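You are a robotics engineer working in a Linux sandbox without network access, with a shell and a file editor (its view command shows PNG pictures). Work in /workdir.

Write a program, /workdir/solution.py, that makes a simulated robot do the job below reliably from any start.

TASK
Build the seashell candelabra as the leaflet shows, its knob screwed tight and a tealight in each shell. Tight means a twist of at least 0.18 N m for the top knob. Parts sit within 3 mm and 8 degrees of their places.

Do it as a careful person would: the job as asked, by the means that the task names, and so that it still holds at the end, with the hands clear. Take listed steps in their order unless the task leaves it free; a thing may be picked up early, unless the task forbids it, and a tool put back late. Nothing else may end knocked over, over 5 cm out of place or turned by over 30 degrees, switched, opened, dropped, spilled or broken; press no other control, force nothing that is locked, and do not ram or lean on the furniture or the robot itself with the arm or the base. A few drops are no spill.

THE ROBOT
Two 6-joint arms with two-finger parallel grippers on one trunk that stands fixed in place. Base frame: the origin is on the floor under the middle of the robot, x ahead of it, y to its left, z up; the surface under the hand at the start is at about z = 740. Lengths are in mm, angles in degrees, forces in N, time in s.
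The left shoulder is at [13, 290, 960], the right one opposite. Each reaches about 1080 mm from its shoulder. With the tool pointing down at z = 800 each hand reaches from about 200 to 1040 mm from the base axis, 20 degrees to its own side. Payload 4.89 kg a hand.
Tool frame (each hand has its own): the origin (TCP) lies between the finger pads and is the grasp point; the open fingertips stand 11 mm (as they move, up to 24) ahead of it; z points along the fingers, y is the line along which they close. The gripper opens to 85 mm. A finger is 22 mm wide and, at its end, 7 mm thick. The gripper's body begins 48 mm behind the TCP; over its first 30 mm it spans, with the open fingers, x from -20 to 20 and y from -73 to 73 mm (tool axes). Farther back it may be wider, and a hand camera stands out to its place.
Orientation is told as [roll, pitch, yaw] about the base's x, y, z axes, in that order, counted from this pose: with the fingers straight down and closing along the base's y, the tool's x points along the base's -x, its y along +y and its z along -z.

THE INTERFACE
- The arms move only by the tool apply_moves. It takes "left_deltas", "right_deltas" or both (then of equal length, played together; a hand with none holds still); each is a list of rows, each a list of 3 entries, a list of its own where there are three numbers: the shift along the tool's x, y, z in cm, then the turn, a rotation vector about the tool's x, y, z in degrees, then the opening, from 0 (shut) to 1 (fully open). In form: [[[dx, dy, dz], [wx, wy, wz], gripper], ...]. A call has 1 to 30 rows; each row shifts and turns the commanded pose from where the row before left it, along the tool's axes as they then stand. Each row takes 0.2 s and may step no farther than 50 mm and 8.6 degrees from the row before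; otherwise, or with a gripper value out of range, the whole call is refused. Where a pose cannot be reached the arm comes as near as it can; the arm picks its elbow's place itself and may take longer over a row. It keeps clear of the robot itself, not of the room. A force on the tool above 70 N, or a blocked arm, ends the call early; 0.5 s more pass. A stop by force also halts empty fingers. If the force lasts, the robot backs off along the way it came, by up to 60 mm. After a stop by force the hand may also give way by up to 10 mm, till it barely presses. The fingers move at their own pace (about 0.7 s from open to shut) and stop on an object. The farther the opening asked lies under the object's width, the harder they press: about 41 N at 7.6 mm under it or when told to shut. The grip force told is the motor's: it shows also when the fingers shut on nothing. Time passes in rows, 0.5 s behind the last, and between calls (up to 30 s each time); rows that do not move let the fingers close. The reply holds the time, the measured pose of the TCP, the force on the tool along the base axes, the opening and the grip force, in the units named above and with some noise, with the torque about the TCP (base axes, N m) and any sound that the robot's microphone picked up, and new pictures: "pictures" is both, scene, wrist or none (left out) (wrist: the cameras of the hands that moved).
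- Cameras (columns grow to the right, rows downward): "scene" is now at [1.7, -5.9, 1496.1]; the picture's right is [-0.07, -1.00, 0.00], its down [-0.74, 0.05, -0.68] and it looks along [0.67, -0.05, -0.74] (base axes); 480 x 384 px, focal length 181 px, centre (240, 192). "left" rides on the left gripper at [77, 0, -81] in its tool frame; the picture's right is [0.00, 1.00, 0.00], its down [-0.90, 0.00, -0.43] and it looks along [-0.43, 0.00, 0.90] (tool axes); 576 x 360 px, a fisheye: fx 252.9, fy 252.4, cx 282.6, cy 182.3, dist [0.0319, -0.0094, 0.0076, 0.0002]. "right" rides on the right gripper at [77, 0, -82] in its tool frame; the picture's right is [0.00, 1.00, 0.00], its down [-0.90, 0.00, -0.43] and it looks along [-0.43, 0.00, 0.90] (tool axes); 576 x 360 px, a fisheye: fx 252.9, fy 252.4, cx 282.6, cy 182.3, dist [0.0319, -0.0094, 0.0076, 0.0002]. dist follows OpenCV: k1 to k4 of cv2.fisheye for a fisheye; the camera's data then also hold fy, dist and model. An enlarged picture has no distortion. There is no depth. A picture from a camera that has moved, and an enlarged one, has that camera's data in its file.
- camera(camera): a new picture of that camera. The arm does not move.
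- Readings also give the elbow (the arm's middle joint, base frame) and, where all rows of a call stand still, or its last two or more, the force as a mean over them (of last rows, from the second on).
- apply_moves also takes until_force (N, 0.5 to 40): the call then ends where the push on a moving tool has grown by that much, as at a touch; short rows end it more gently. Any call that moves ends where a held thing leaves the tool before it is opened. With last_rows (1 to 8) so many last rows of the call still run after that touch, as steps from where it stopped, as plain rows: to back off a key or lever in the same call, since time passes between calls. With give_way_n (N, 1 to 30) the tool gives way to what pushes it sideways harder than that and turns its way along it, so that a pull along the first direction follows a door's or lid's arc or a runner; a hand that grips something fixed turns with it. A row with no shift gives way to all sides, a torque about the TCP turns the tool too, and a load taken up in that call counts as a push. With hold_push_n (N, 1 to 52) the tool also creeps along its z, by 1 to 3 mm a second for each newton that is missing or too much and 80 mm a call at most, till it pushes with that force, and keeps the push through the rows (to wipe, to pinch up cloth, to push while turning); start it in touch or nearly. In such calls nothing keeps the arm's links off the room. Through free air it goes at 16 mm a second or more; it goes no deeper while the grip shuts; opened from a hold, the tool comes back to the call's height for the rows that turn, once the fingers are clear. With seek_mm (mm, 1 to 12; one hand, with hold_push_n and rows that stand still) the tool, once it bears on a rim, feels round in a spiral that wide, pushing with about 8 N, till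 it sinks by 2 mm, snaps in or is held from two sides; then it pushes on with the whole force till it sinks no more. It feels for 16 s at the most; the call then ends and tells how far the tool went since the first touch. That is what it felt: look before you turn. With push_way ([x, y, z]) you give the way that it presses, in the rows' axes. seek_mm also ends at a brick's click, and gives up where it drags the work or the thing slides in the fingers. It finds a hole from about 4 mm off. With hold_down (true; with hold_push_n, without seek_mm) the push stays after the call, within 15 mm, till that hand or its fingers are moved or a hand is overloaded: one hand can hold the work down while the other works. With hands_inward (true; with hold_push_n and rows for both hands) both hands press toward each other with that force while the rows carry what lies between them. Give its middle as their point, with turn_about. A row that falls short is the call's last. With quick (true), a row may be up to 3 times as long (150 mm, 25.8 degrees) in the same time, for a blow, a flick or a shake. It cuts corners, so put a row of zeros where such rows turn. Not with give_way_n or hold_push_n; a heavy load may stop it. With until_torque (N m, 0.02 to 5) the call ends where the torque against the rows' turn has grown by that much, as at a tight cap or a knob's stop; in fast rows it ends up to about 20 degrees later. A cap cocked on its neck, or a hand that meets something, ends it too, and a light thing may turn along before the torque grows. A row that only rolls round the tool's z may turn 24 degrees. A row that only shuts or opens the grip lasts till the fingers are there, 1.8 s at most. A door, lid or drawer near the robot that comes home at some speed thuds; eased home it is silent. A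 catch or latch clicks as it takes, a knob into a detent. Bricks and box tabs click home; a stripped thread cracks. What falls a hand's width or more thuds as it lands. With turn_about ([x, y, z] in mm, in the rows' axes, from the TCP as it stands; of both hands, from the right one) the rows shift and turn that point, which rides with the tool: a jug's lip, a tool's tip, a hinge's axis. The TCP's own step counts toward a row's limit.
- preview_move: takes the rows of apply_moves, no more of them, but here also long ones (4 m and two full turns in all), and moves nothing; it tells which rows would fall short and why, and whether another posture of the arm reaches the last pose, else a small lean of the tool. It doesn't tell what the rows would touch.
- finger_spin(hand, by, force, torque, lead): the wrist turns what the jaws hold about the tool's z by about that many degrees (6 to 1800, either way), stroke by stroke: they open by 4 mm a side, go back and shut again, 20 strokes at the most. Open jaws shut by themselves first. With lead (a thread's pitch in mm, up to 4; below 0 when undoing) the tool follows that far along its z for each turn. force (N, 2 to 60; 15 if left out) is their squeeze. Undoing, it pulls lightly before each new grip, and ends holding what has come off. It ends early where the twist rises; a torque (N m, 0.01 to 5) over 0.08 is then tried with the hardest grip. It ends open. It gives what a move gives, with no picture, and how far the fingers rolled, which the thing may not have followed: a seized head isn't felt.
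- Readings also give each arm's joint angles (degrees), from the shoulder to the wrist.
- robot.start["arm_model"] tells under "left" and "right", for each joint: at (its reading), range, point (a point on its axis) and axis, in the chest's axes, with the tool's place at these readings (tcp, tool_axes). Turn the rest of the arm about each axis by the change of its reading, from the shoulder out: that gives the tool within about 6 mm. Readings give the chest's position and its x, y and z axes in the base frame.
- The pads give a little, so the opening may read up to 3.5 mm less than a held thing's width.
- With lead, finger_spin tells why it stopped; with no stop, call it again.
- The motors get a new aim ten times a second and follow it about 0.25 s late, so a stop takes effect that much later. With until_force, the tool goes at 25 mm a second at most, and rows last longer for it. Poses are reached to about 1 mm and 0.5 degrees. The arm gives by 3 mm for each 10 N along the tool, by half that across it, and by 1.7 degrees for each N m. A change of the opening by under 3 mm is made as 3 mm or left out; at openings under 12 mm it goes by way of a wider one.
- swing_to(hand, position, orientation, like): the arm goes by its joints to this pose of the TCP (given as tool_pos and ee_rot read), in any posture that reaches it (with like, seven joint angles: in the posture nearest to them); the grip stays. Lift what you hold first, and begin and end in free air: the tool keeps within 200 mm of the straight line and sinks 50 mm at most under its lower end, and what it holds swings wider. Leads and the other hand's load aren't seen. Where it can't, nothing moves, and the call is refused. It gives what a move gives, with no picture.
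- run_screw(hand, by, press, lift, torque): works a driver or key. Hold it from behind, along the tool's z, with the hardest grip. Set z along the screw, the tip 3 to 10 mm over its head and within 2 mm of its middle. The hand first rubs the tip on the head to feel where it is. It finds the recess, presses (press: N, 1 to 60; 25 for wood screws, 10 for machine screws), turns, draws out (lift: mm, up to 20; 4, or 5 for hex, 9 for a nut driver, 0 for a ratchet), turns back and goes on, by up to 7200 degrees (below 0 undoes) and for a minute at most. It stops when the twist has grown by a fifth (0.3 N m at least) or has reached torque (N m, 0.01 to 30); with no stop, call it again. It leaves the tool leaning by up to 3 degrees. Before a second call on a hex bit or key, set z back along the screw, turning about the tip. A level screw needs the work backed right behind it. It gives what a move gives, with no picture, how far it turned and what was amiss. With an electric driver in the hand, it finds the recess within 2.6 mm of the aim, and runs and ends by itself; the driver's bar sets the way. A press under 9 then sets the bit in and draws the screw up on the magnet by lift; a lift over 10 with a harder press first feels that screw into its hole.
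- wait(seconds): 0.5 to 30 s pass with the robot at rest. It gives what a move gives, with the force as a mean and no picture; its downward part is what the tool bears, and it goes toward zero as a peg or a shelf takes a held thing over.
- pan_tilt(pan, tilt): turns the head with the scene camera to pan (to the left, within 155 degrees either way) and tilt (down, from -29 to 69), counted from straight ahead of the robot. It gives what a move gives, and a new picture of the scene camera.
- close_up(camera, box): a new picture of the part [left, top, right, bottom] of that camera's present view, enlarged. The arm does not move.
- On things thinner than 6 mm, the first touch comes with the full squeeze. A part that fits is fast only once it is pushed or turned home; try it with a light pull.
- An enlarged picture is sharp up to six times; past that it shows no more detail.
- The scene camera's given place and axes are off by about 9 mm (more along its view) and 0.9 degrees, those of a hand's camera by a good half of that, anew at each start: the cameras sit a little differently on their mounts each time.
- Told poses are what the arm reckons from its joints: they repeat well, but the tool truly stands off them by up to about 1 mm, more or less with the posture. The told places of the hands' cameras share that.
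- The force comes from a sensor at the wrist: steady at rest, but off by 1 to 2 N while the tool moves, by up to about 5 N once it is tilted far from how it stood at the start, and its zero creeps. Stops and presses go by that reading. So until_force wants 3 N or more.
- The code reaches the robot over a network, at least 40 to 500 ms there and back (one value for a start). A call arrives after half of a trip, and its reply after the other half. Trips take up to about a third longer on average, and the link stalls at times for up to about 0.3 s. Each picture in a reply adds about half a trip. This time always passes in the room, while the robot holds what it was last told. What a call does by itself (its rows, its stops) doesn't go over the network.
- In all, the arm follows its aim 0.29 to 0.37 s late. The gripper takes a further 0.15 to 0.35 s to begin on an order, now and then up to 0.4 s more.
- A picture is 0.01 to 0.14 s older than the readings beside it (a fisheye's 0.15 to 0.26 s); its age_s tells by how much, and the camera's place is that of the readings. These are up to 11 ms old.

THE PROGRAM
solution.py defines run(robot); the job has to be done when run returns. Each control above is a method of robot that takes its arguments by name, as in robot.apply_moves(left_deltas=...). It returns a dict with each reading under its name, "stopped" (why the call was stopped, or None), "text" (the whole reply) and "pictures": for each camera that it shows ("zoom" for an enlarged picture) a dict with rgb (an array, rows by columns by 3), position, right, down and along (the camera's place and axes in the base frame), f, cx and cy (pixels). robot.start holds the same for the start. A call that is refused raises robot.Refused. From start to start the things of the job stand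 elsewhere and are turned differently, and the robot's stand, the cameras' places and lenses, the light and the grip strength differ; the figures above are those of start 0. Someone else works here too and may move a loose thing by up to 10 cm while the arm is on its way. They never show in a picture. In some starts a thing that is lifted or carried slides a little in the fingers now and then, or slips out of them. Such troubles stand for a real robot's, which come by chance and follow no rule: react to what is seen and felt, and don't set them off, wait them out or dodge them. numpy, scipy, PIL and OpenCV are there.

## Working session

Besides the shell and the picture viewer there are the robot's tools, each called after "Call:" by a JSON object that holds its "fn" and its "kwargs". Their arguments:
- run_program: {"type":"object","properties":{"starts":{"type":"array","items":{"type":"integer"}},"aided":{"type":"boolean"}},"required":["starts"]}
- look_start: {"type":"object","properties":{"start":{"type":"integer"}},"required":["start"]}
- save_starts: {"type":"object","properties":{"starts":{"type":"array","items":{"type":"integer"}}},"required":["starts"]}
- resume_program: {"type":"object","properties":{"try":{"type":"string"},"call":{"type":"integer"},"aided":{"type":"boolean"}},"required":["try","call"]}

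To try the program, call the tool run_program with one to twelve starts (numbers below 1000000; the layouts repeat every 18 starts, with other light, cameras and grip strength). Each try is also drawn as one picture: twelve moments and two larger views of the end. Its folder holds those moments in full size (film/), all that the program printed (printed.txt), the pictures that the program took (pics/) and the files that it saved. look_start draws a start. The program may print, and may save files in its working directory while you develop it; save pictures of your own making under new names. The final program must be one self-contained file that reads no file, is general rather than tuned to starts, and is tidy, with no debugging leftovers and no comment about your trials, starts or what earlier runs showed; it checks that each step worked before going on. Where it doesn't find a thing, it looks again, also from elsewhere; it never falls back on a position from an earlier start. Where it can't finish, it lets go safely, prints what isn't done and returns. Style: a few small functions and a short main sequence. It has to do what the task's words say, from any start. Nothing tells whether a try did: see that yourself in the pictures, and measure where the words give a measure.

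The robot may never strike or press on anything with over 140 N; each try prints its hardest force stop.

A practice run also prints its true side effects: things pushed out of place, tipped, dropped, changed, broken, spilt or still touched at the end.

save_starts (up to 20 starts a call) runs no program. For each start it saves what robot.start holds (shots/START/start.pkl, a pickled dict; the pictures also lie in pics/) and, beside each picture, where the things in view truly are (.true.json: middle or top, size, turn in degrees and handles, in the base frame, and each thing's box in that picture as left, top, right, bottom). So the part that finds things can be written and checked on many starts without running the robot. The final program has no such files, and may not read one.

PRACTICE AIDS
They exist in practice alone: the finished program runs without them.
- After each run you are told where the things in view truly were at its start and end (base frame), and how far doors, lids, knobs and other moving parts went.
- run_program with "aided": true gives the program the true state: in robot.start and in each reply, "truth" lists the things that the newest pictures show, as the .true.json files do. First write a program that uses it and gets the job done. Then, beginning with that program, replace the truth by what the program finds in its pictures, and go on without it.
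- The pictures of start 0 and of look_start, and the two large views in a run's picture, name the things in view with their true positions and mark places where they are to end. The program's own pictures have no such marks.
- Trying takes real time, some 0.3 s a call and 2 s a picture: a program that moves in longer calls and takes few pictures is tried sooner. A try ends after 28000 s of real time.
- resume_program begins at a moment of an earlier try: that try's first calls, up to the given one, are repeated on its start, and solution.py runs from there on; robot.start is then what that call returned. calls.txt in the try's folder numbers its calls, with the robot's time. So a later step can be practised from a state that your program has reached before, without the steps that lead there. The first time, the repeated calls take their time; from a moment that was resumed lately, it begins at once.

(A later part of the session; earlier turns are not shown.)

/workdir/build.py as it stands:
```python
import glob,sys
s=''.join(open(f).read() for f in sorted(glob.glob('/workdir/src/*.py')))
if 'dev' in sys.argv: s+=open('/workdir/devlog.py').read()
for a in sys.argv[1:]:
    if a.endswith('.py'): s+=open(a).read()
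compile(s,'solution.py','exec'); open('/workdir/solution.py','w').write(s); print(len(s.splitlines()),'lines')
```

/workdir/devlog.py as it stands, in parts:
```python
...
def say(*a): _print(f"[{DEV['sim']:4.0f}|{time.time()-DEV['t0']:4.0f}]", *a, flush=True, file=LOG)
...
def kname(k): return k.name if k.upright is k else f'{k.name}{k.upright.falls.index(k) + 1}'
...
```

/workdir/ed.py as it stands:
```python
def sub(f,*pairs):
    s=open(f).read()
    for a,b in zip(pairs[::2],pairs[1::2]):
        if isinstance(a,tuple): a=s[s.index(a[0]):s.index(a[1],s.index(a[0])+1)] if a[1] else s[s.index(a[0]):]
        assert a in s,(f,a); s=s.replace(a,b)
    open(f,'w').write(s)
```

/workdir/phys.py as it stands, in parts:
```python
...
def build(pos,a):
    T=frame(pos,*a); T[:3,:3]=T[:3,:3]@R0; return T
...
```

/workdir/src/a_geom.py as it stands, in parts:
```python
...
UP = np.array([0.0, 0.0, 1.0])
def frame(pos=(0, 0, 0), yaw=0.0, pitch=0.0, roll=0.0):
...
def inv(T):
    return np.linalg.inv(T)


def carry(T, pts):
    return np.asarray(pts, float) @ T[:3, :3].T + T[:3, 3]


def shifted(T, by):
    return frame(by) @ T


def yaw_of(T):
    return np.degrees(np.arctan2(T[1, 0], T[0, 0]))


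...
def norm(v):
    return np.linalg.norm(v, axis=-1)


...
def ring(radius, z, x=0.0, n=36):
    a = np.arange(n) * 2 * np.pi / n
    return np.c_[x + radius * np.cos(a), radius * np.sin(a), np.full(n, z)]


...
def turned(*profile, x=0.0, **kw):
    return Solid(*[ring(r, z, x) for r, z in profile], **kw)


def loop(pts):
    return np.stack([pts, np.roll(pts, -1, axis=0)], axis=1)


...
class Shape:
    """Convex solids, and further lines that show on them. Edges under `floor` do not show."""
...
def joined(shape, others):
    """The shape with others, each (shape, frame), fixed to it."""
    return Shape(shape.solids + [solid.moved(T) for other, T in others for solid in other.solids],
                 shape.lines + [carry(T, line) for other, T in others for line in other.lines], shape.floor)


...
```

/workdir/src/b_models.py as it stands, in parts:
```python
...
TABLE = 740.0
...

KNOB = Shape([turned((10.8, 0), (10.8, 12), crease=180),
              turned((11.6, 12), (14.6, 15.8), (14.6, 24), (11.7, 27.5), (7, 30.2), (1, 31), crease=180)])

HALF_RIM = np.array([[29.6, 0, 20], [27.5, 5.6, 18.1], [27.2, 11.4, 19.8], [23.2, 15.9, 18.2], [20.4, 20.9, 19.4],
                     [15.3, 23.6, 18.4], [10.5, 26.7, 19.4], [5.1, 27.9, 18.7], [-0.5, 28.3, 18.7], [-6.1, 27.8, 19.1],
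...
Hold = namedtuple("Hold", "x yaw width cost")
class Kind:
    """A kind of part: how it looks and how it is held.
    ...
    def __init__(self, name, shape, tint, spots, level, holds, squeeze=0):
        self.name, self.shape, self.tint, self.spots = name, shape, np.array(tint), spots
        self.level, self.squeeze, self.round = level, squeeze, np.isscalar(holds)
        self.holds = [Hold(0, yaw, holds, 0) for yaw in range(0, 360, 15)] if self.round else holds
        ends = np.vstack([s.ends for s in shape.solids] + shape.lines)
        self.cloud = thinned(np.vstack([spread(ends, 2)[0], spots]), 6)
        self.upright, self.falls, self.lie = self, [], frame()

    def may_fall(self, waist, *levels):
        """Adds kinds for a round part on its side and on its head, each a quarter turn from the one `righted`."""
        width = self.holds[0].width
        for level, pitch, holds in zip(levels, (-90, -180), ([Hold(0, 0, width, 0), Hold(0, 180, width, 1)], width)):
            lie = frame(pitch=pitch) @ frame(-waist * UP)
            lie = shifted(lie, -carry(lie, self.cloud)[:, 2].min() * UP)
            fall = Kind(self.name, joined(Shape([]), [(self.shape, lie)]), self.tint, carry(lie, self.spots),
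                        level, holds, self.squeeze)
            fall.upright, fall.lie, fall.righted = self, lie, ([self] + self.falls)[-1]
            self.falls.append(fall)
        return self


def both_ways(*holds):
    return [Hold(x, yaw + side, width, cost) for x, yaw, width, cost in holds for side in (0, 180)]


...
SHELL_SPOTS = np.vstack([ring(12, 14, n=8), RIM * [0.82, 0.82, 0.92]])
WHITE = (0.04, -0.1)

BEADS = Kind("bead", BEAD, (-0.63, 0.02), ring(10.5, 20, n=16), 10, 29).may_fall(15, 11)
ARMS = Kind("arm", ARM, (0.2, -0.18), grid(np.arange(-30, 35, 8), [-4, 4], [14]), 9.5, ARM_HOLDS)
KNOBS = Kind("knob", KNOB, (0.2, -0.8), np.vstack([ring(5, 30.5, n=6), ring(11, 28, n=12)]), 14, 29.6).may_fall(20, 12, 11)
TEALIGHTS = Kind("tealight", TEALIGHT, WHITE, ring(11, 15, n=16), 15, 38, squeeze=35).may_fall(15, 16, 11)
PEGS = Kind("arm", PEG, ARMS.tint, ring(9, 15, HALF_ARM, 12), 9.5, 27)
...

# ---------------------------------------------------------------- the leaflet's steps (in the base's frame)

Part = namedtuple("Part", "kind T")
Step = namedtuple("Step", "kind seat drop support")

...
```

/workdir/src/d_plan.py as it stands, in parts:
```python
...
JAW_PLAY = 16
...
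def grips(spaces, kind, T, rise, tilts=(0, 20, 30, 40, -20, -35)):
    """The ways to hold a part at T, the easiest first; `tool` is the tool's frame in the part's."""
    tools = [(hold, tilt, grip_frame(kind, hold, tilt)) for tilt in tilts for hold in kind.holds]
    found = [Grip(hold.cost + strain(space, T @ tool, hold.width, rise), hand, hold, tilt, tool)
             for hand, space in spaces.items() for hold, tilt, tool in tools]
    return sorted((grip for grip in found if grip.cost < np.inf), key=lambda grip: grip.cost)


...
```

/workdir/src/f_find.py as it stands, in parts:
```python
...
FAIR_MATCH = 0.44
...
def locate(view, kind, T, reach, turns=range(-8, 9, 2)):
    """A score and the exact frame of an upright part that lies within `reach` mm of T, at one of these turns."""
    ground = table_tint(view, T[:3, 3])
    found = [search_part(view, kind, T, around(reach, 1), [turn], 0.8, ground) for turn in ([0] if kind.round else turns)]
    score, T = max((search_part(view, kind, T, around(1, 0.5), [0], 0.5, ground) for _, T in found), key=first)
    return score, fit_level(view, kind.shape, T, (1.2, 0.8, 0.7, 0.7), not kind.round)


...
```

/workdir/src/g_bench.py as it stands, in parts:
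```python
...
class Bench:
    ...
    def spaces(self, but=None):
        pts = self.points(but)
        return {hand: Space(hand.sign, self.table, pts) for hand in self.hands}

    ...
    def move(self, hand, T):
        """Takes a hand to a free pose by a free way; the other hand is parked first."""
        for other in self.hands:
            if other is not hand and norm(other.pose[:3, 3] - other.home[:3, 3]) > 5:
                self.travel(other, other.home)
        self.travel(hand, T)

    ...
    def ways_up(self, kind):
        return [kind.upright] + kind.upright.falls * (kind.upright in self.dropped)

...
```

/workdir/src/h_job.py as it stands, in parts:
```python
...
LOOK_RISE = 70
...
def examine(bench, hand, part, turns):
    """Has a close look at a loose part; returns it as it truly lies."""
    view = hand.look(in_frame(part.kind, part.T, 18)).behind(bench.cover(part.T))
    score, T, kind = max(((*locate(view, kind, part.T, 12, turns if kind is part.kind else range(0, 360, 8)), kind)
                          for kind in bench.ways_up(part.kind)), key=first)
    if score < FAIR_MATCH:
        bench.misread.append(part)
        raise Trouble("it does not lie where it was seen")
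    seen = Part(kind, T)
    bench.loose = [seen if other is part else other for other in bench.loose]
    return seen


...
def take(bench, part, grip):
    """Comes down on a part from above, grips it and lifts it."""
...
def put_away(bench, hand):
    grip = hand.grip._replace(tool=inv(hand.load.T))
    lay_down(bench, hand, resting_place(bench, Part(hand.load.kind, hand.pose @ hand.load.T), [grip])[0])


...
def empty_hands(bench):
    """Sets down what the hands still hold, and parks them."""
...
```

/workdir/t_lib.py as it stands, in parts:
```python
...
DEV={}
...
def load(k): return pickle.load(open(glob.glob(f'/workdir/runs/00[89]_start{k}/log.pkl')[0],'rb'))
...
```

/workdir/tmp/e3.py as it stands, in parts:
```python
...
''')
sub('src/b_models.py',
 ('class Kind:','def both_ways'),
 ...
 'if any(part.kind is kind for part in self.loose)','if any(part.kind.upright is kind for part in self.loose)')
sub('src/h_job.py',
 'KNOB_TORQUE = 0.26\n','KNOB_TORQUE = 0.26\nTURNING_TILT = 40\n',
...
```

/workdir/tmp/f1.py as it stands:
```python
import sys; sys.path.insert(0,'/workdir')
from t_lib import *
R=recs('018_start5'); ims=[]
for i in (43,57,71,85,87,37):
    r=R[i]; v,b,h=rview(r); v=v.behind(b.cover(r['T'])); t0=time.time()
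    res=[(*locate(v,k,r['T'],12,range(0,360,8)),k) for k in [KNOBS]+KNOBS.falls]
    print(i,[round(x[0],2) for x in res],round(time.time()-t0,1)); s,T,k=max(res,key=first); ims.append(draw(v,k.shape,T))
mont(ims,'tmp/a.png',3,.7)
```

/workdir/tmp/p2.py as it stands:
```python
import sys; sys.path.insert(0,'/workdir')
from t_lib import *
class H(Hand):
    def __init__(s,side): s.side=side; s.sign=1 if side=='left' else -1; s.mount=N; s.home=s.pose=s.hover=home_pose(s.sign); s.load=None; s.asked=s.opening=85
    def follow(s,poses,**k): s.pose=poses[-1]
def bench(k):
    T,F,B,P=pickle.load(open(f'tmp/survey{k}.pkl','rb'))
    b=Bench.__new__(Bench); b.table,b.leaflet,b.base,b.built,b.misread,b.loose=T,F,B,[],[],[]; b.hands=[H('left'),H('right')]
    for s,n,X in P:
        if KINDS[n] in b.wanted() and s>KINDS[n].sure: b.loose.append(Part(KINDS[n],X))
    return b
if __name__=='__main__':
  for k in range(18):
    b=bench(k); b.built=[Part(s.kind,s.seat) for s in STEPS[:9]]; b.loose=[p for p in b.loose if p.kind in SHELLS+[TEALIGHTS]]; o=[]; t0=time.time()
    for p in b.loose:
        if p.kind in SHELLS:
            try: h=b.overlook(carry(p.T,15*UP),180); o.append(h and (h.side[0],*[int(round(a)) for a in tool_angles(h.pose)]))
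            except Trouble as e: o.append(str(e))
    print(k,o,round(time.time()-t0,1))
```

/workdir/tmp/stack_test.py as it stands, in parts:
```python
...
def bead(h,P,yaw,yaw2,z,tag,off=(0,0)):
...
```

View /workdir/tmp/a.png

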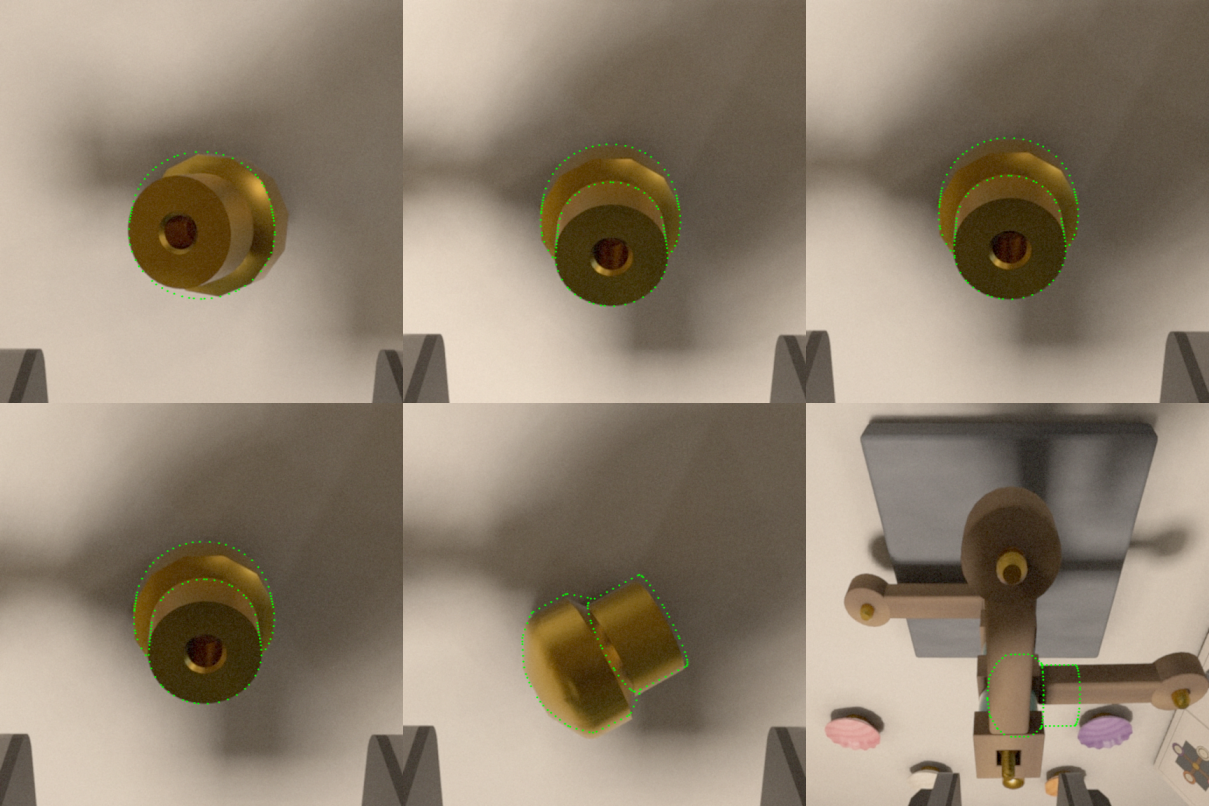

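```bash
cd /workdir && cat > tmp/e4.py <<'E'
import sys; sys.path.insert(0,'/workdir')
from ed import sub
sub('src/b_models.py',
 ('KNOB = Shape','HALF_RIM'),
'''KNOB = Shape([turned((10.8, 0), (10.8, 12)),
              turned((11.6, 12), (14.6, 15.8), (14.6, 24), (11.7, 27.5), (7, 30.2), (1, 31), crease=180)],
             [loop(ring(3.6, 0.05)), loop(ring(2.7, 0.05))])

''',
 'self.upright, self.falls, self.lie = self, [], frame()','self.upright, self.falls, self.lie, self.pitch = self, [], frame(), 0',
 ('    def may_fall','def both_ways'),
'''    def may_fall(self, waist, *pitches):
        """Adds kinds for a round part that lies tipped over; a quarter turn makes each into the one `righted`."""
        width = self.holds[0].width
        for pitch in pitches:
            lie = frame(pitch=-pitch) @ frame(-waist * UP)
            lie = shifted(lie, -carry(lie, self.cloud)[:, 2].min() * UP)
            holds = width if pitch == 180 else [Hold(0, 0, width, 0), Hold(0, 180, width, 1)]
            fall = Kind(self.name, joined(Shape([]), [(self.shape, lie)]), self.tint, carry(lie, self.spots),
                        max(width / 2 - 3, 11), holds, self.squeeze)
            fall.upright, fall.lie, fall.pitch = self, lie, pitch
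            fall.righted = min([self] + self.falls, key=lambda other: abs(pitch - 85 - other.pitch))
            self.falls.append(fall)
        return self


''',
 '.may_fall(15, 11)','.may_fall(15, 90)',
 'KNOBS = Kind("knob", KNOB, (0.2, -0.8), np.vstack([ring(5, 30.5, n=6), ring(11, 28, n=12)]), 14, 29.6).may_fall(20, 12, 11)',
 'KNOBS = Kind("knob", KNOB, (0.2, -0.8), KNOB_SPOTS, 14, 29.6).may_fall(20, 77, 90, 150, 160, 170, 180)',
 'WHITE = (','KNOB_SPOTS = np.vstack([ring(5, 30.5, n=6), ring(11, 28, n=12)])\nWHITE = (',
 '.may_fall(15, 16, 11)','.may_fall(15, 90, 180)')
E
python3 tmp/e4.py; sed -i 's/(43,57,71,85,87,37)/(43,57,71,87,38,39,41)/; s/round(x\[0\],2)/round(float(x[0]),2)/; s/3,.7)/4,.6)/' tmp/f1.py; python3 tmp/f1.py
```

```text
43 [0.73, 0.53, 0.51, 0.76, 0.61, 0.46, 0.31] 1.6
57 [0.74, 0.57, 0.53, 0.53, 0.61, 0.71, 0.76] 1.6
71 [0.73, 0.56, 0.5, 0.52, 0.58, 0.71, 0.72] 1.8
87 [0.54, 0.55, 0.57, 0.42, 0.39, 0.38, 0.36] 1.7
38 [0.91, 0.74, 0.68, 0.65, 0.64, 0.55, 0.49] 1.7
39 [0.88, 0.67, 0.61, 0.66, 0.62, 0.55, 0.5] 1.7
41 [0.89, 0.69, 0.61, 0.66, 0.65, 0.6, 0.5] 2.0
```

View /workdir/tmp/a.png

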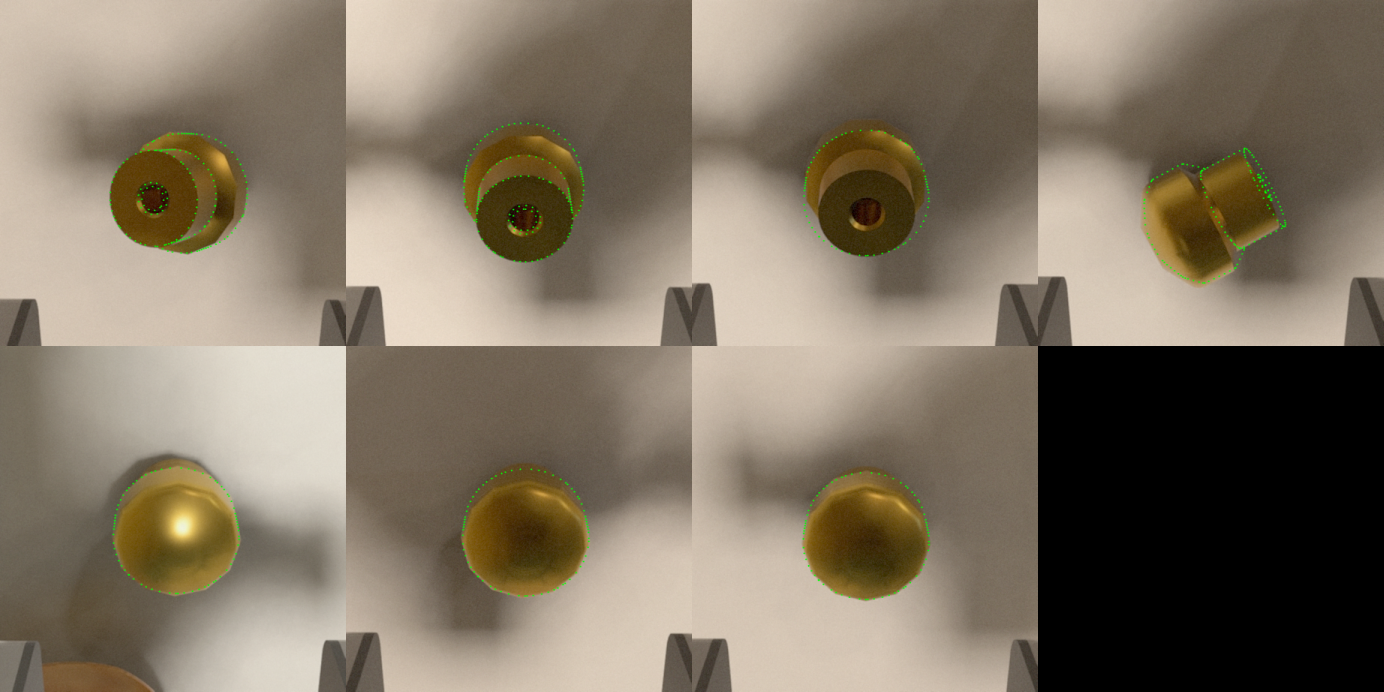

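```bash
cd /workdir && cat > tmp/e5.py <<'E'
import sys; sys.path.insert(0,'/workdir')
from ed import sub
sub('src/b_models.py','may_fall(20, 77, 90, 150, 160, 170, 180)','may_fall(20, 83, 152, 166, 180)')
sub('src/h_job.py',
 ('    score, T, kind = max(((*locate','    if score < FAIR'),
'''    fits = [(*locate(view, kind, part.T, 12, turns if kind is part.kind else range(0, 360, 8)), kind)
            for kind in bench.ways_up(part.kind)]
    score, T, kind = max(fits, key=lambda fit: fit[0] - fit[2].plainness)
''')
sub('src/b_models.py','self.upright, self.falls, self.lie, self.pitch = self, [], frame(), 0',
 'self.upright, self.falls, self.lie, self.pitch, self.plainness = self, [], frame(), 0, 0.0',
 '\n\n\n# ---------------------------------------------------------------- the leaflet','\nKNOBS.plainness = 0.09\n\n\n# ---------------------------------------------------------------- the leaflet')
E
python3 tmp/e5.py; cat > tmp/x_fall.py <<'E'

# ---- experiment: topple some parts first
def topple(bench, part, to):
    kind = part.kind
    picks = [g for g in grips(bench.spaces(part.T), kind, part.T, LOOK_RISE, (40,)) if kind.round or g.hold.yaw == 180]
    if not picks: say('cannot topple', kname(kind)); return part
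    g = picks[0]; hand = g.hand; hand.asked = g.hold.width + JAW_PLAY
    bench.move(hand, shifted(part.T @ g.tool, LOOK_RISE * UP))
    part = examine(bench, hand, part, range(-10, 11, 2))
    take(bench, part, g)
    hand.load = Part(to, hand.load.T @ frame(yaw=g.hold.yaw + 180) @ kind.lie @ inv(to.lie))
    put_away(bench, hand); say('toppled to', kname(to), bench.loose[-1].T[:2, 3], round(yaw_of(bench.loose[-1].T)))
    return bench.loose[-1]
_stock = take_stock
def take_stock(bench):
    _stock(bench)
    if DEV.get('done'): return
    DEV['done'] = True; odd = int(bench.robot.start['left_tool_pos'][0]) % 2
    bench.ways_up = lambda kind: [kind]
    for kind, ways in ((BEADS, [0]), (KNOBS, [0, 3][:1 + odd]), (TEALIGHTS, [0, 1]), (TEALIGHTS, [0])):
        try:
            part = min((p for p in bench.loose if p.kind is kind), key=lambda p: norm(p.T[:3, 3] - [650, 0, TABLE]))
            for w in ways: part = topple(bench, part, kind.falls[w])
        except Trouble as t: say('topple trouble', t); empty_hands(bench); _stock(bench)
    del bench.ways_up
    bench.dropped += [BEADS, KNOBS, TEALIGHTS]; bench.loose = []
    _stock(bench); say('found', [(kname(p.kind), p.T[:2, 3].round(), round(yaw_of(p.T))) for p in bench.loose if p.kind.upright.falls])
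    say('truth', [(t['name'], t['centre'], t['tilt']) for t in DEV['truth'] if t['tilt'] > 5])
E
python3 build.py dev tmp/x_fall.py
python3 tmp/p3.py 3 2>&1 | tail -3
```

```text
1466 lines
    if KINDS[n] in b.wanted() and s>KINDS[n].sure: b.loose.append(Part(KINDS[n],X))
                                    ^^^^^^^^^^^^^
AttributeError: 'Kind' object has no attribute 'sure'
```

Call:
{"fn": "run_program", "kwargs": {"starts": [201,204,207,210,214], "aided": true}}

```text
start 201: the program ran to its end; ended at 1484 s after 545 calls; force stops 0; side effects: none; picture: runs/020_start201/film.png
truly, at the start (base frame, mm): candelabra base middle [860.0, 11.0, 826.0], turned -17.0 degrees; spacer bead middle [752.0, 170.0, 750.0], turned -77.0 degrees; driftwood arm middle [779.0, 274.0, 751.0], turned 120.0 degrees; shell dish middle [874.0, -320.0, 750.0], turned 16.0 degrees; tealight middle [600.0, -114.0, 748.0], turned 122.0 degrees; spacer bead middle [653.0, 360.0, 750.0], turned 51.0 degrees; driftwood arm middle [672.0, 247.0, 751.0], turned 118.0 degrees; shell dish middle [701.0, 38.0, 750.0], turned 86.0 degrees; tealight middle [888.0, -181.0, 748.0], turned 41.0 degrees; spacer bead middle [1069.0, 232.0, 750.0], turned 28.0 degrees; driftwood arm middle [925.0, 450.0, 751.0], turned 89.0 degrees; shell dish middle [962.0, -391.0, 750.0], turned 10.0 degrees; tealight middle [671.0, -173.0, 748.0], turned 17.0 degrees; spacer bead middle [758.0, 393.0, 750.0], turned -49.0 degrees; driftwood arm middle [904.0, 300.0, 751.0], turned 76.0 degrees; shell dish middle [860.0, -414.0, 750.0], turned 38.0 degrees
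truly, at the end (base frame, mm): candelabra base middle [824.0, 35.0, 826.0], turned -17.0 degrees; spacer bead middle [824.0, 35.0, 877.0], turned 93.0 degrees; driftwood arm middle [784.0, 47.0, 793.0], turned 162.0 degrees; shell dish middle [741.0, 61.0, 807.0], turned 163.0 degrees; tealight middle [798.0, -47.0, 853.0], turned -173.0 degrees; spacer bead middle [825.0, 35.0, 807.0], turned 32.0 degrees; driftwood arm middle [812.0, -6.0, 828.0], turned -107.0 degrees; shell dish middle [798.0, -49.0, 842.0], turned -108.0 degrees; tealight middle [744.0, 60.0, 818.0], turned 23.0 degrees; spacer bead middle [824.0, 35.0, 842.0], turned 102.0 degrees; driftwood arm middle [837.0, 74.0, 898.0], turned 72.0 degrees; shell dish middle [907.0, 10.0, 877.0], turned -18.0 degrees; tealight middle [849.0, 116.0, 923.0], turned 91.0 degrees; spacer bead middle [824.0, 35.0, 772.0], turned -67.0 degrees; driftwood arm middle [864.0, 23.0, 863.0], turned -16.0 degrees; shell dish middle [850.0, 118.0, 912.0], turned 74.0 degrees
fitting the tealight: no tealight can be reached
The candelabra is built.

start 204: the program ran to its end; ended at 1449 s after 525 calls; force stops 0; side effects: none; picture: runs/020_start204/film.png
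truly, at the start (base frame, mm): candelabra base middle [635.0, -25.0, 826.0], turned -96.0 degrees; spacer bead middle [834.0, 212.0, 750.0], turned 7.0 degrees; driftwood arm middle [652.0, 314.0, 751.0], turned 58.0 degrees; shell dish middle [550.0, -221.0, 750.0], turned 88.0 degrees; tealight middle [694.0, -518.0, 748.0], turned 90.0 degrees; spacer bead middle [736.0, 295.0, 750.0], turned 122.0 degrees; driftwood arm middle [1042.0, 362.0, 751.0], turned -1.0 degrees; shell dish middle [803.0, -321.0, 750.0], turned 146.0 degrees; tealight middle [705.0, -184.0, 748.0], turned -22.0 degrees; spacer bead middle [802.0, 295.0, 750.0], turned 74.0 degrees; driftwood arm middle [600.0, 200.0, 751.0], turned 167.0 degrees; shell dish middle [642.0, -421.0, 750.0], turned 8.0 degrees; tealight middle [789.0, -479.0, 748.0], turned 169.0 degrees; spacer bead middle [572.0, 265.0, 750.0], turned 121.0 degrees; driftwood arm middle [805.0, 69.0, 751.0], turned 77.0 degrees; shell dish middle [837.0, -220.0, 750.0], turned -12.0 degrees
truly, at the end (base frame, mm): candelabra base middle [635.0, -25.0, 826.0], turned -96.0 degrees; driftwood arm middle [677.0, -29.0, 863.0], turned -7.0 degrees; shell dish middle [549.0, -15.0, 807.0], turned 174.0 degrees; tealight middle [718.0, -34.0, 888.0], turned -103.0 degrees; spacer bead middle [635.0, -25.0, 877.0], turned 113.0 degrees; driftwood arm middle [640.0, 17.0, 898.0], turned 83.0 degrees; shell dish middle [626.0, -111.0, 842.0], turned -96.0 degrees; tealight middle [551.0, -16.0, 818.0], turned -146.0 degrees; spacer bead middle [636.0, -24.0, 842.0], turned 127.0 degrees; driftwood arm middle [594.0, -20.0, 793.0], turned 174.0 degrees; shell dish middle [721.0, -35.0, 877.0], turned -6.0 degrees; tealight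 middle [626.0, -110.0, 853.0], turned 73.0 degrees; spacer bead middle [636.0, -25.0, 772.0], turned 115.0 degrees; driftwood arm middle [631.0, -66.0, 828.0], turned -96.0 degrees; shell dish middle [645.0, 62.0, 912.0], turned 84.0 degrees; tealight middle [644.0, 60.0, 923.0], turned -83.0 degrees
fitting the knob: it looks different each time
fitting the tealight: it does not lie where it was seen
The candelabra is built.

start 207: the program ran to its end; ended at 995 s after 359 calls; force stops 0; side effects: none; picture: runs/020_start207/film.png
truly, at the start (base frame, mm): candelabra base middle [654.0, -16.0, 826.0], turned 176.0 degrees; spacer bead middle [664.0, 379.0, 750.0], turned 32.0 degrees; driftwood arm middle [416.0, 190.0, 751.0], turned 79.0 degrees; shell dish middle [723.0, -186.0, 750.0], turned -16.0 degrees; tealight middle [495.0, -148.0, 748.0], turned -9.0 degrees; spacer bead middle [598.0, 296.0, 750.0], turned -68.0 degrees; driftwood arm middle [552.0, 201.0, 751.0], turned 91.0 degrees; shell dish middle [469.0, 74.0, 750.0], turned 173.0 degrees; tealight middle [616.0, -424.0, 748.0], turned 132.0 degrees; spacer bead middle [538.0, 108.0, 750.0], turned 163.0 degrees; driftwood arm middle [843.0, 285.0, 751.0], turned 112.0 degrees; shell dish middle [449.0, -320.0, 750.0], turned -151.0 degrees; tealight middle [611.0, -338.0, 748.0], turned -106.0 degrees; spacer bead middle [714.0, 206.0, 750.0], turned -131.0 degrees; driftwood arm middle [744.0, 118.0, 751.0], turned -22.0 degrees; shell dish middle [470.0, -18.0, 750.0], turned -130.0 degrees
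truly, at the end (base frame, mm): candelabra base middle [654.0, -16.0, 826.0], turned 176.0 degrees; spacer bead middle [653.0, -16.0, 772.0], turned 28.0 degrees; driftwood arm middle [657.0, 26.0, 894.0], turned 86.0 degrees; shell dish middle [723.0, -186.0, 750.0], turned -16.0 degrees; tealight middle [581.0, -200.0, 748.0], turned 42.0 degrees; spacer bead middle [654.0, -16.0, 842.0], turned 3.0 degrees; driftwood arm middle [651.0, -58.0, 828.0], turned -93.0 degrees; shell dish middle [469.0, 74.0, 750.0], turned 173.0 degrees; tealight middle [616.0, -424.0, 748.0], turned 132.0 degrees; spacer bead middle [654.0, -16.0, 807.0], turned 129.0 degrees; driftwood arm middle [612.0, -14.0, 793.0], turned 176.0 degrees; shell dish middle [449.0, -320.0, 750.0], turned -151.0 degrees; tealight middle [611.0, -338.0, 748.0], turned -106.0 degrees; spacer bead middle [654.0, -17.0, 877.0], turned -135.0 degrees; driftwood arm middle [696.0, -18.0, 862.0], turned -2.0 degrees; shell dish middle [470.0, -18.0, 750.0], turned -130.0 degrees
fitting the knob: no knob can be reached
fitting the knob: no knob can be reached
fitting the knob: no knob can be reached
fitting the knob: no knob can be reached
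fitting the knob: no knob can be reached
fitting the knob: no knob can be reached
fitting the knob: no knob can be reached
fitting the knob failed. Not fitted: knob, purple shell, orange shell, pink shell, white shell, tealight, teal

start 210: the program ran to its end; ended at 629 s after 285 calls; force stops 0; side effects: cd bead2 is still touched; picture: runs/020_start210/film.png
truly, at the start (base frame, mm): candelabra base middle [742.0, -121.0, 826.0], turned 164.0 degrees; spacer bead middle [701.0, 488.0, 750.0], turned -11.0 degrees; driftwood arm middle [514.0, 145.0, 751.0], turned -23.0 degrees; shell dish middle [621.0, -321.0, 750.0], turned 82.0 degrees; tealight middle [611.0, -499.0, 748.0], turned -65.0 degrees; spacer bead middle [771.0, 212.0, 750.0], turned 179.0 degrees; driftwood arm middle [557.0, 298.0, 751.0], turned -134.0 degrees; shell dish middle [467.0, -56.0, 750.0], turned -55.0 degrees; tealight middle [659.0, -436.0, 748.0], turned -94.0 degrees; spacer bead middle [709.0, 235.0, 750.0], turned 155.0 degrees; driftwood arm middle [755.0, 307.0, 751.0], turned -168.0 degrees; shell dish middle [588.0, 51.0, 750.0], turned 113.0 degrees; tealight middle [797.0, -342.0, 748.0], turned -145.0 degrees; spacer bead middle [900.0, 258.0, 750.0], turned 163.0 degrees; driftwood arm middle [938.0, 360.0, 751.0], turned -49.0 degrees; shell dish middle [981.0, -280.0, 750.0], turned -80.0 degrees
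truly, at the end (base frame, mm): candelabra base middle [742.0, -121.0, 826.0], turned 164.0 degrees; spacer bead middle [742.0, -121.0, 807.0], turned -50.0 degrees; driftwood arm middle [782.0, -132.0, 862.0], turned -16.0 degrees; shell dish middle [621.0, -321.0, 750.0], turned 82.0 degrees; tealight middle [611.0, -499.0, 748.0], turned -65.0 degrees; spacer bead middle [742.0, -121.0, 772.0], turned 179.0 degrees; driftwood arm middle [731.0, -161.0, 827.0], turned -106.0 degrees; shell dish middle [467.0, -56.0, 750.0], turned -55.0 degrees; tealight middle [532.0, -235.0, 759.0], turned -89.0 degrees; spacer bead middle [308.0, 299.0, 825.0], turned 96.0 degrees; driftwood arm middle [702.0, -110.0, 793.0], turned 165.0 degrees; shell dish middle [588.0, 51.0, 750.0], turned 113.0 degrees; tealight middle [580.0, -119.0, 748.0], turned 57.0 degrees; spacer bead middle [742.0, -121.0, 842.0], turned 88.0 degrees; driftwood arm middle [938.0, 360.0, 751.0], turned -49.0 degrees; shell dish middle [981.0, -280.0, 750.0], turned -80.0 degrees
fitting the bead: the left hand did not arrive: out of reach
fitting the bead: the left hand did not arrive: out of reach
fitting the bead: the left hand did not arrive: out of reach
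fitting the bead: the left hand did not arrive: out of reach
fitting the bead: the left hand did not arrive: out of reach
fitting the bead: the left hand did not arrive: out of reach
fitting the bead: the left hand did not arrive: out of reach
fitting the bead failed. Not fitted: bead, arm, knob, purple shell, orange shell, pink shell, white shell, tea
clearing the hands: the left hand did not arrive: out of reach
clearing the hands: the left hand did not arrive: out of reach
clearing the hands: the left hand did not arrive: out of reach
clearing the hands: the left hand did not arrive: out of reach
clearing the hands: the left hand did not arrive: out of reach
clearing the hands: the left hand did not arrive: out of reach
clearing the hands: the left hand did not arrive: out of reach
clearing the hands failed.

start 214: the program ran to its end; ended at 1443 s after 526 calls; force stops 0; side effects: none; picture: runs/020_start214/film.png
truly, at the start (base frame, mm): candelabra base middle [462.0, -15.0, 826.0], turned 108.0 degrees; spacer bead middle [659.0, 395.0, 750.0], turned -21.0 degrees; driftwood arm middle [656.0, 150.0, 751.0], turned 8.0 degrees; shell dish middle [372.0, -191.0, 750.0], turned -123.0 degrees; tealight middle [535.0, -404.0, 748.0], turned -33.0 degrees; spacer bead middle [593.0, 207.0, 750.0], turned -172.0 degrees; driftwood arm middle [490.0, 435.0, 751.0], turned 34.0 degrees; shell dish middle [469.0, -201.0, 750.0], turned -10.0 degrees; tealight middle [677.0, -153.0, 748.0], turned 159.0 degrees; driftwood arm middle [720.0, 303.0, 751.0], turned -131.0 degrees; shell dish middle [630.0, -285.0, 750.0], turned -120.0 degrees; tealight middle [725.0, -461.0, 748.0], turned 86.0 degrees; spacer bead middle [626.0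, 95.0, 750.0], turned -1.0 degrees; driftwood arm middle [471.0, 143.0, 751.0], turned -145.0 degrees; shell dish middle [725.0, -378.0, 750.0], turned -151.0 degrees; tealight middle [349.0, -395.0, 748.0], turned -170.0 degrees
truly, at the end (base frame, mm): candelabra base middle [516.0, 1.0, 826.0], turned 97.0 degrees; spacer bead middle [517.0, 2.0, 772.0], turned -14.0 degrees; driftwood arm middle [558.0, 7.0, 863.0], turned 8.0 degrees; shell dish middle [430.0, -10.0, 807.0], turned -173.0 degrees; tealight middle [600.0, 13.0, 888.0], turned -169.0 degrees; spacer bead middle [517.0, 2.0, 842.0], turned -90.0 degrees; driftwood arm middle [511.0, 42.0, 898.0], turned 97.0 degrees; shell dish middle [527.0, -85.0, 842.0], turned -83.0 degrees; tealight middle [527.0, -84.0, 853.0], turned -28.0 degrees; spacer bead middle [516.0, 1.0, 877.0], turned 34.0 degrees; driftwood arm middle [522.0, -40.0, 828.0], turned -83.0 degrees; shell dish middle [603.0, 13.0, 877.0], turned 7.0 degrees; tealight middle [506.0, 85.0, 923.0], turned 168.0 degrees; spacer bead middle [516.0, 1.0, 807.0], turned -56.0 degrees; driftwood arm middle [475.0, -4.0, 793.0], turned -173.0 degrees; shell dish middle [506.0, 87.0, 912.0], turned 98.0 degrees
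measuring the cameras: the base has been moved
fitting the knob: the fingers did not close on it
The candelabra is built.
```

```bash
cd /workdir
for k in 201 204 207 210 214; do echo == $k; grep -E "topple|found|truth|##|step .*(bead1|knob[0-9]|tealight[0-9])|survey: missing \['" runs/020_start$k/log.txt | cut -c1-330 | uniq -f2 | head -24; done
```

```text
== 201
[ 122| 146] toppled to bead1 [580. 160.] 180
[ 148| 169] toppled to knob1 [580.  40.] 150
[ 175| 193] toppled to tealight1 [ 580. -120.] -150
[ 207| 220] toppled to tealight2 [ 580. -120.] -120
[ 235| 244] toppled to tealight1 [ 660. -200.] -90
[ 239| 442] found [('bead', array([652., 363.]), 0), ('bead', array([757., 396.]), 0), ('bead', array([1070.,  233.]), 0), ('bead1', array([578., 168.]), -178), ('tealight', array([ 887., -181.]), 0), ('tealight', array([ 775., -430.]), 0), ('tealight1', array([971.,  51.]), -88), ('tealight2', array([ 577., -118.]), 0), ('knob'
[ 239| 442] truth [('spacer bead', [575.0, 165.0, 755.0], 90), ('tealight', [579.0, -120.0, 748.0], 180), ('tealight', [659.0, -207.0, 759.0], 90)]
[ 526| 713] step 6 bead1 at [578.3 168.4] left (0, 0) tilt 0 cost 1.2 restage [580. 160.]
[ 561| 744] step 6 bead1 at [580. 160.] left (0, 0) tilt 40 cost 2.0 
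[ 665| 853] step 8 knob1 at [576.2  40.6] right (0, 0) tilt 40 cost 3.0 
[1156|1509] step 13 tealight2 at [ 576.5 -118. ] left (0, 0) tilt 40 cost 2.0 
[1189|1538] step 13 tealight1 at [ 580. -120.] left (0, 0) tilt 40 cost 2.4 
[1284|1634] step 15 tealight2 at [ 775.7 -427.8] right (0, 330) tilt 40 cost 2.2 
[1310|1659] step 15 tealight1 at [ 580. -160.] left (0, 0) tilt 40 cost 2.0 
[1317|1666] step 15 tealight1 at [ 593.9 -164. ] left (0, 0) tilt 0 cost 1.2 restage [ 580. -160.]
[1350|1695] step 15 tealight1 at [ 580. -160.] left (0, 0) tilt 40 cost 2.0 
[1410|1757] ## fitting the tealight: no tealight can be reached
[1480|1858] ## The candelabra is built.
== 204
[  68|  96] topple trouble it does not lie where it was seen
[ 118| 151] toppled to knob1 [500. 120.] 180
[ 147| 178] toppled to tealight1 [ 660. -200.] 180
[ 184| 209] toppled to tealight2 [ 660. -240.] -60
[ 217| 237] toppled to tealight1 [ 460. -120.] 150
[ 220| 416] found [('bead', array([800., 295.]), 0), ('bead', array([734., 294.]), 0), ('bead', array([612., 354.]), 0), ('bead', array([832., 212.]), 0), ('tealight1', array([748., -34.]), 88), ('tealight', array([1048., -333.]), 0), ('tealight2', array([ 660., -239.]), 0), ('tealight', array([ 697., -517.]), 0), ('knob', array
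[ 220| 416] truth []
[ 588| 786] step 8 knob1 at [491.4 125.6] left (0, 0) tilt 0 cost 0.7 restage [620. 160.]
[ 599| 796] step 8 knob1 at [491.  121.3] left (0, 0) tilt 40 cost 2.6 
[ 605| 801] ## fitting the knob: it looks different each time
[ 646| 890] step 8 knob1 at [491.3 126.4] left (0, 0) tilt 0 cost 0.8 restage [620. 160.]
[ 652| 895] step 8 knob3 at [493.3 124.8] left (0, 0) tilt 40 cost 2.5 
[ 659| 902] step 8 knob1 at [495.6 123.8] left (0, 0) tilt 0 cost 1.2 restage [620. 160.]
[ 691| 929] step 8 knob1 at [620. 160.] left (0, 0) tilt 40 cost 2.0 
[1063|1489] step 13 tealight2 at [ 660.4 -239.3] left (0, 0) tilt 40 cost 2.0 
[1097|1519] step 13 tealight1 at [ 540. -200.] right (0, 0) tilt 40 cost 2.8 
[1108|1527] step 13 tealight1 at [ 533.9 -203.5] right (0, 0) tilt 40 cost 2.8 
[1165|1585] step 14 tealight1 at [800.2 -46.7] right (0, 0) tilt 40 cost 6.7 
[1176|1594] ## fitting the tealight: it does not lie where it was seen
[1185|1656] step 14 tealight2 at [ 461.2 -115.7] left (0, 0) tilt 40 cost 2.0 
[1224|1678] step 14 tealight1 at [ 462.  -118.7] right (0, 0) tilt 40 cost 3.0 
[1298|1751] step 15 tealight2 at [ 693.8 -518.8] right (0, 330) tilt 40 cost 2.2 
[1325|1776] step 15 tealight1 at [ 540. -200.] left (0, 0) tilt 40 cost 2.2 
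[1332|1783] step 15 tealight1 at [ 553.4 -209.4] right (0, 0) tilt 40 cost 3.0 
== 207
[ 102| 130] toppled to bead1 [500. 320.] -150
[ 116| 139] topple trouble the right hand did not arrive: stopped in row 10 (right hand): the force on the tool changed by as much as was asked; the commanded pose now lies on the row's line, as far along as the tool got
[ 175| 204] toppled to tealight1 [ 580. -200.] -150
[ 212| 237] toppled to tealight2 [ 580. -200.] 30
[ 244| 263] toppled to tealight1 [ 460. -160.] 180
[ 248| 489] survey: missing ['knob']
[ 248| 489] found [('bead', array([666., 377.]), 0), ('bead', array([599., 295.]), 0), ('bead', array([713., 205.]), 0), ('bead1', array([502., 320.]), -148), ('tealight2', array([ 610., -338.]), 0), ('tealight2', array([ 580., -200.]), 0), ('tealight', array([ 615., -424.]), 0), ('tealight1', array([780., -28.]), 88)]
[ 248| 489] truth [('tealight', [581.0, -200.0, 748.0], 180), ('spacer bead', [496.0, 318.0, 755.0], 90)]
[ 248| 491] step 0 bead1 at [502.3 320.2] left (0, 0) tilt 40 cost 3.0 
[ 772|1015] ## fitting the knob: no knob can be reached
[ 777|1093] survey: missing ['knob']
[ 843|1139] ## fitting the knob: no knob can be reached
[ 850|1546] ## fitting the knob failed. Not fitted: knob, purple shell, orange shell, pink shell, white shell, tealight, tealight, tealight, tealight.
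== 210
[  96| 120] toppled to bead1 [620. 200.] 180
[ 122| 143] toppled to knob1 [700.  80.] -150
[ 154| 171] toppled to tealight1 [ 540. -160.] 120
[ 237| 253] toppled to tealight2 [ 580. -120.] -90
[ 268| 280] toppled to tealight1 [ 540. -240.] 180
[ 271| 496] found [('bead', array([770., 212.]), 0), ('bead', array([699., 488.]), 0), ('bead', array([899., 258.]), 0), ('tealight', array([ 944., -392.]), 0), ('tealight1', array([ 867., -149.]), 80), ('tealight', array([ 611., -500.]), 0), ('bead1', array([619., 203.]), -174), ('tealight', array([ 579., -121.]), 0), ('knob', 
[ 271| 496] truth [('tealight', [532.0, -235.0, 759.0], 90), ('spacer bead', [615.0, 201.0, 755.0], 90), ('tealight', [580.0, -119.0, 748.0], 180)]
[ 578| 787] step 6 bead1 at [618.7 203. ] left (0, 0) tilt 0 cost 1.2 restage [580. 160.]
[ 601| 805] ## fitting the bead: the left hand did not arrive: out of reach
[ 604| 807] ## fitting the bead: the left hand did not arrive: out of reach
[ 606| 809] ## fitting the bead: the left hand did not arrive: out of reach
[ 608| 811] ## fitting the bead: the left hand did not arrive: out of reach
[ 610| 813] ## fitting the bead: the left hand did not arrive: out of reach
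[ 612| 815] ## fitting the bead: the left hand did not arrive: out of reach
[ 614| 817] ## fitting the bead: the left hand did not arrive: out of reach
[ 614| 817] ## fitting the bead failed. Not fitted: bead, arm, knob, purple shell, orange shell, pink shell, white shell, tealight, tealight, tealight, tealight.
[ 616| 819] ## clearing the hands: the left hand did not arrive: out of reach
[ 618| 822] ## clearing the hands: the left hand did not arrive: out of reach
[ 621| 824] ## clearing the hands: the left hand did not arrive: out of reach
[ 623| 826] ## clearing the hands: the left hand did not arrive: out of reach
[ 625| 828] ## clearing the hands: the left hand did not arrive: out of reach
[ 627| 830] ## clearing the hands: the left hand did not arrive: out of reach
[ 629| 832] ## clearing the hands: the left hand did not arrive: out of reach
[ 629| 832] ## clearing the hands failed.
== 214
[  41|  37] ## measuring the cameras: the base has been moved
[ 130| 141] toppled to bead1 [660.  40.] 90
[ 161| 167] toppled to knob1 [500. 280.] 180
[ 191| 193] toppled to tealight1 [ 620. -160.] -120
[ 235| 233] toppled to tealight2 [ 620. -160.] 30
[ 274| 267] toppled to tealight1 [ 500. -320.] 30
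[ 289| 501] found [('bead', array([658., 393.]), 0), ('bead', array([592., 206.]), 0), ('bead', array([854., 266.]), 0), ('bead1', array([664.,  49.]), -90), ('tealight', array([ 350., -395.]), 0), ('tealight2', array([ 621., -159.]), 0), ('tealight', array([ 726., -461.]), 0), ('knob1', array([492., 273.]), -78), ('tealight1', 
[ 289| 501] truth []
[ 289| 502] step 0 bead1 at [663.9  49. ] left (0, 0) tilt 40 cost 2.7 
[ 705| 951] step 8 knob1 at [491.9 273.4] left (0, 0) tilt 40 cost 2.5 
[ 722| 965] ## fitting the knob: the fingers did not close on it
[ 764|1052] step 8 knob1 at [496.1 272.4] right (0, 0) tilt 0 cost 1.2 restage [620. 160.]
[ 801|1086] step 8 knob1 at [620. 160.] left (0, 0) tilt 40 cost 2.0 
[1193|1687] step 13 tealight2 at [ 621.1 -159.6] left (0, 45) tilt 40 cost 2.3 
[1238|1730] step 13 tealight1 at [ 620. -160.] left (0, 0) tilt 40 cost 2.8 
[1301|1795] step 14 tealight1 at [ 511.9 -311. ] right (0, 0) tilt 40 cost 3.0 
[1311|1804] step 14 tealight1 at [ 498.2 -318.6] left (0, 0) tilt 40 cost 2.4 
[1440|1939] ## The candelabra is built.
```

```bash
cd /workdir && grep -A12 "step 6 bead1" runs/020_start210/log.txt | cut -c1-200; grep -n "" runs/020_start210/calls.txt | sed -n '255,275p' | cut -c1-250; grep -B6 -A8 "topple trouble" runs/020_start207/log.txt | cut -c1-220; ls runs/020_start207 runs/020_start207/film
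```

```text
[ 578| 787] step 6 bead1 at [618.7 203. ] left (0, 0) tilt 0 cost 1.2 restage [580. 160.]
[ 589| 794]   locate bead 0.53 d [-2.9 -2.4  0. ] -0.0 | err [ 0.8 -0.4  6. ] yaw 95 tilt 90
[ 589| 794]   locate bead1 0.79 d [ 0.7 -1.6  0. ] -4.7 | err [4.4 0.4 6. ] yaw 90 tilt 90
[ 598| 802]   took, opening 28.8
[ 601| 805] ## fitting the bead: the left hand did not arrive: out of reach
[ 604| 807] ## fitting the bead: the left hand did not arrive: out of reach
[ 606| 809] ## fitting the bead: the left hand did not arrive: out of reach
[ 608| 811] ## fitting the bead: the left hand did not arrive: out of reach
[ 610| 813] ## fitting the bead: the left hand did not arrive: out of reach
[ 612| 815] ## fitting the bead: the left hand did not arrive: out of reach
[ 614| 817] ## fitting the bead: the left hand did not arrive: out of reach
[ 614| 817] ## fitting the bead failed. Not fitted: bead, arm, knob, purple shell, orange shell, pink shell, white shell, tealight, tealight, tealight, tealight.
[ 616| 819] ## clearing the hands: the left hand did not arrive: out of reach
255:255 594.4 s apply_moves
256:256 596.3 s apply_moves
257:257 598.5 s apply_moves
258:258 600.2 s apply_moves
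259:259 601.4 s apply_moves
260:260 602.4 s apply_moves
261:261 603.5 s apply_moves
262:262 604.5 s apply_moves
263:263 605.6 s apply_moves
264:264 606.6 s apply_moves
265:265 607.8 s apply_moves
266:266 608.8 s apply_moves
267:267 609.9 s apply_moves
268:268 610.9 s apply_moves
269:269 612.0 s apply_moves
270:270 613.0 s apply_moves
271:271 614.2 s apply_moves
272:272 615.2 s apply_moves
273:273 616.3 s apply_moves
274:274 617.3 s apply_moves
275:275 618.5 s apply_moves
[  45|  91] survey: missing []
[  76| 106]   locate bead 0.89 d [ 0.5 -0.   0. ] 0.0 | err [ 0.4 -1.2  0. ] yaw -163 tilt 0
[  86| 114]   took, opening 28.4
[  98| 127]   ease side [ 0.2 -0.2] 2.3 1.6[1,0,1]!
[ 102| 130] toppled to bead1 [500. 320.] -150
[ 110| 135]   locate knob 0.77 d [3.1 0.4 0. ] -0.0 
[ 116| 139] topple trouble the right hand did not arrive: stopped in row 10 (right hand): the force on the tool changed by as much as was asked; the commanded pose now lies on the row's line, as far along as the tool got
[ 123| 149]   base 0.88 d [-0.4  0.7] -0.0 | err [-1.  -1.5  0. ] yaw 0 tilt 0
[ 123| 169] survey: missing []
[ 150| 183]   locate tealight 0.83 d [ 1.3 -0.1  0. ] -0.0 | err [1.4 0.4 0. ] yaw 9 tilt 0
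[ 160| 190]   took, opening 37.1
[ 171| 201]   ease side [-0.6  0.2] 2.0 -1.0[0,1,4]!
[ 175| 204] toppled to tealight1 [ 580. -200.] -150
[ 179| 208]   locate tealight1 0.68 d [0.5 0.7 0. ] 2.8 | err [6.5 4.7 3. ] yaw -87 tilt 90
[ 189| 215]   took, opening 37.7
runs/020_start207:
calls.txt
film
film.png
log.txt
pics
printed.txt
recs.pkl
solution.py

runs/020_start207/film:
00_0s.png
01_32s.png
02_82s.png
03_123s.png
04_179s.png
05_248s.png
06_345s.png
07_483s.png
08_601s.png
09_819s.png
10_920s.png
11_995s.png
```

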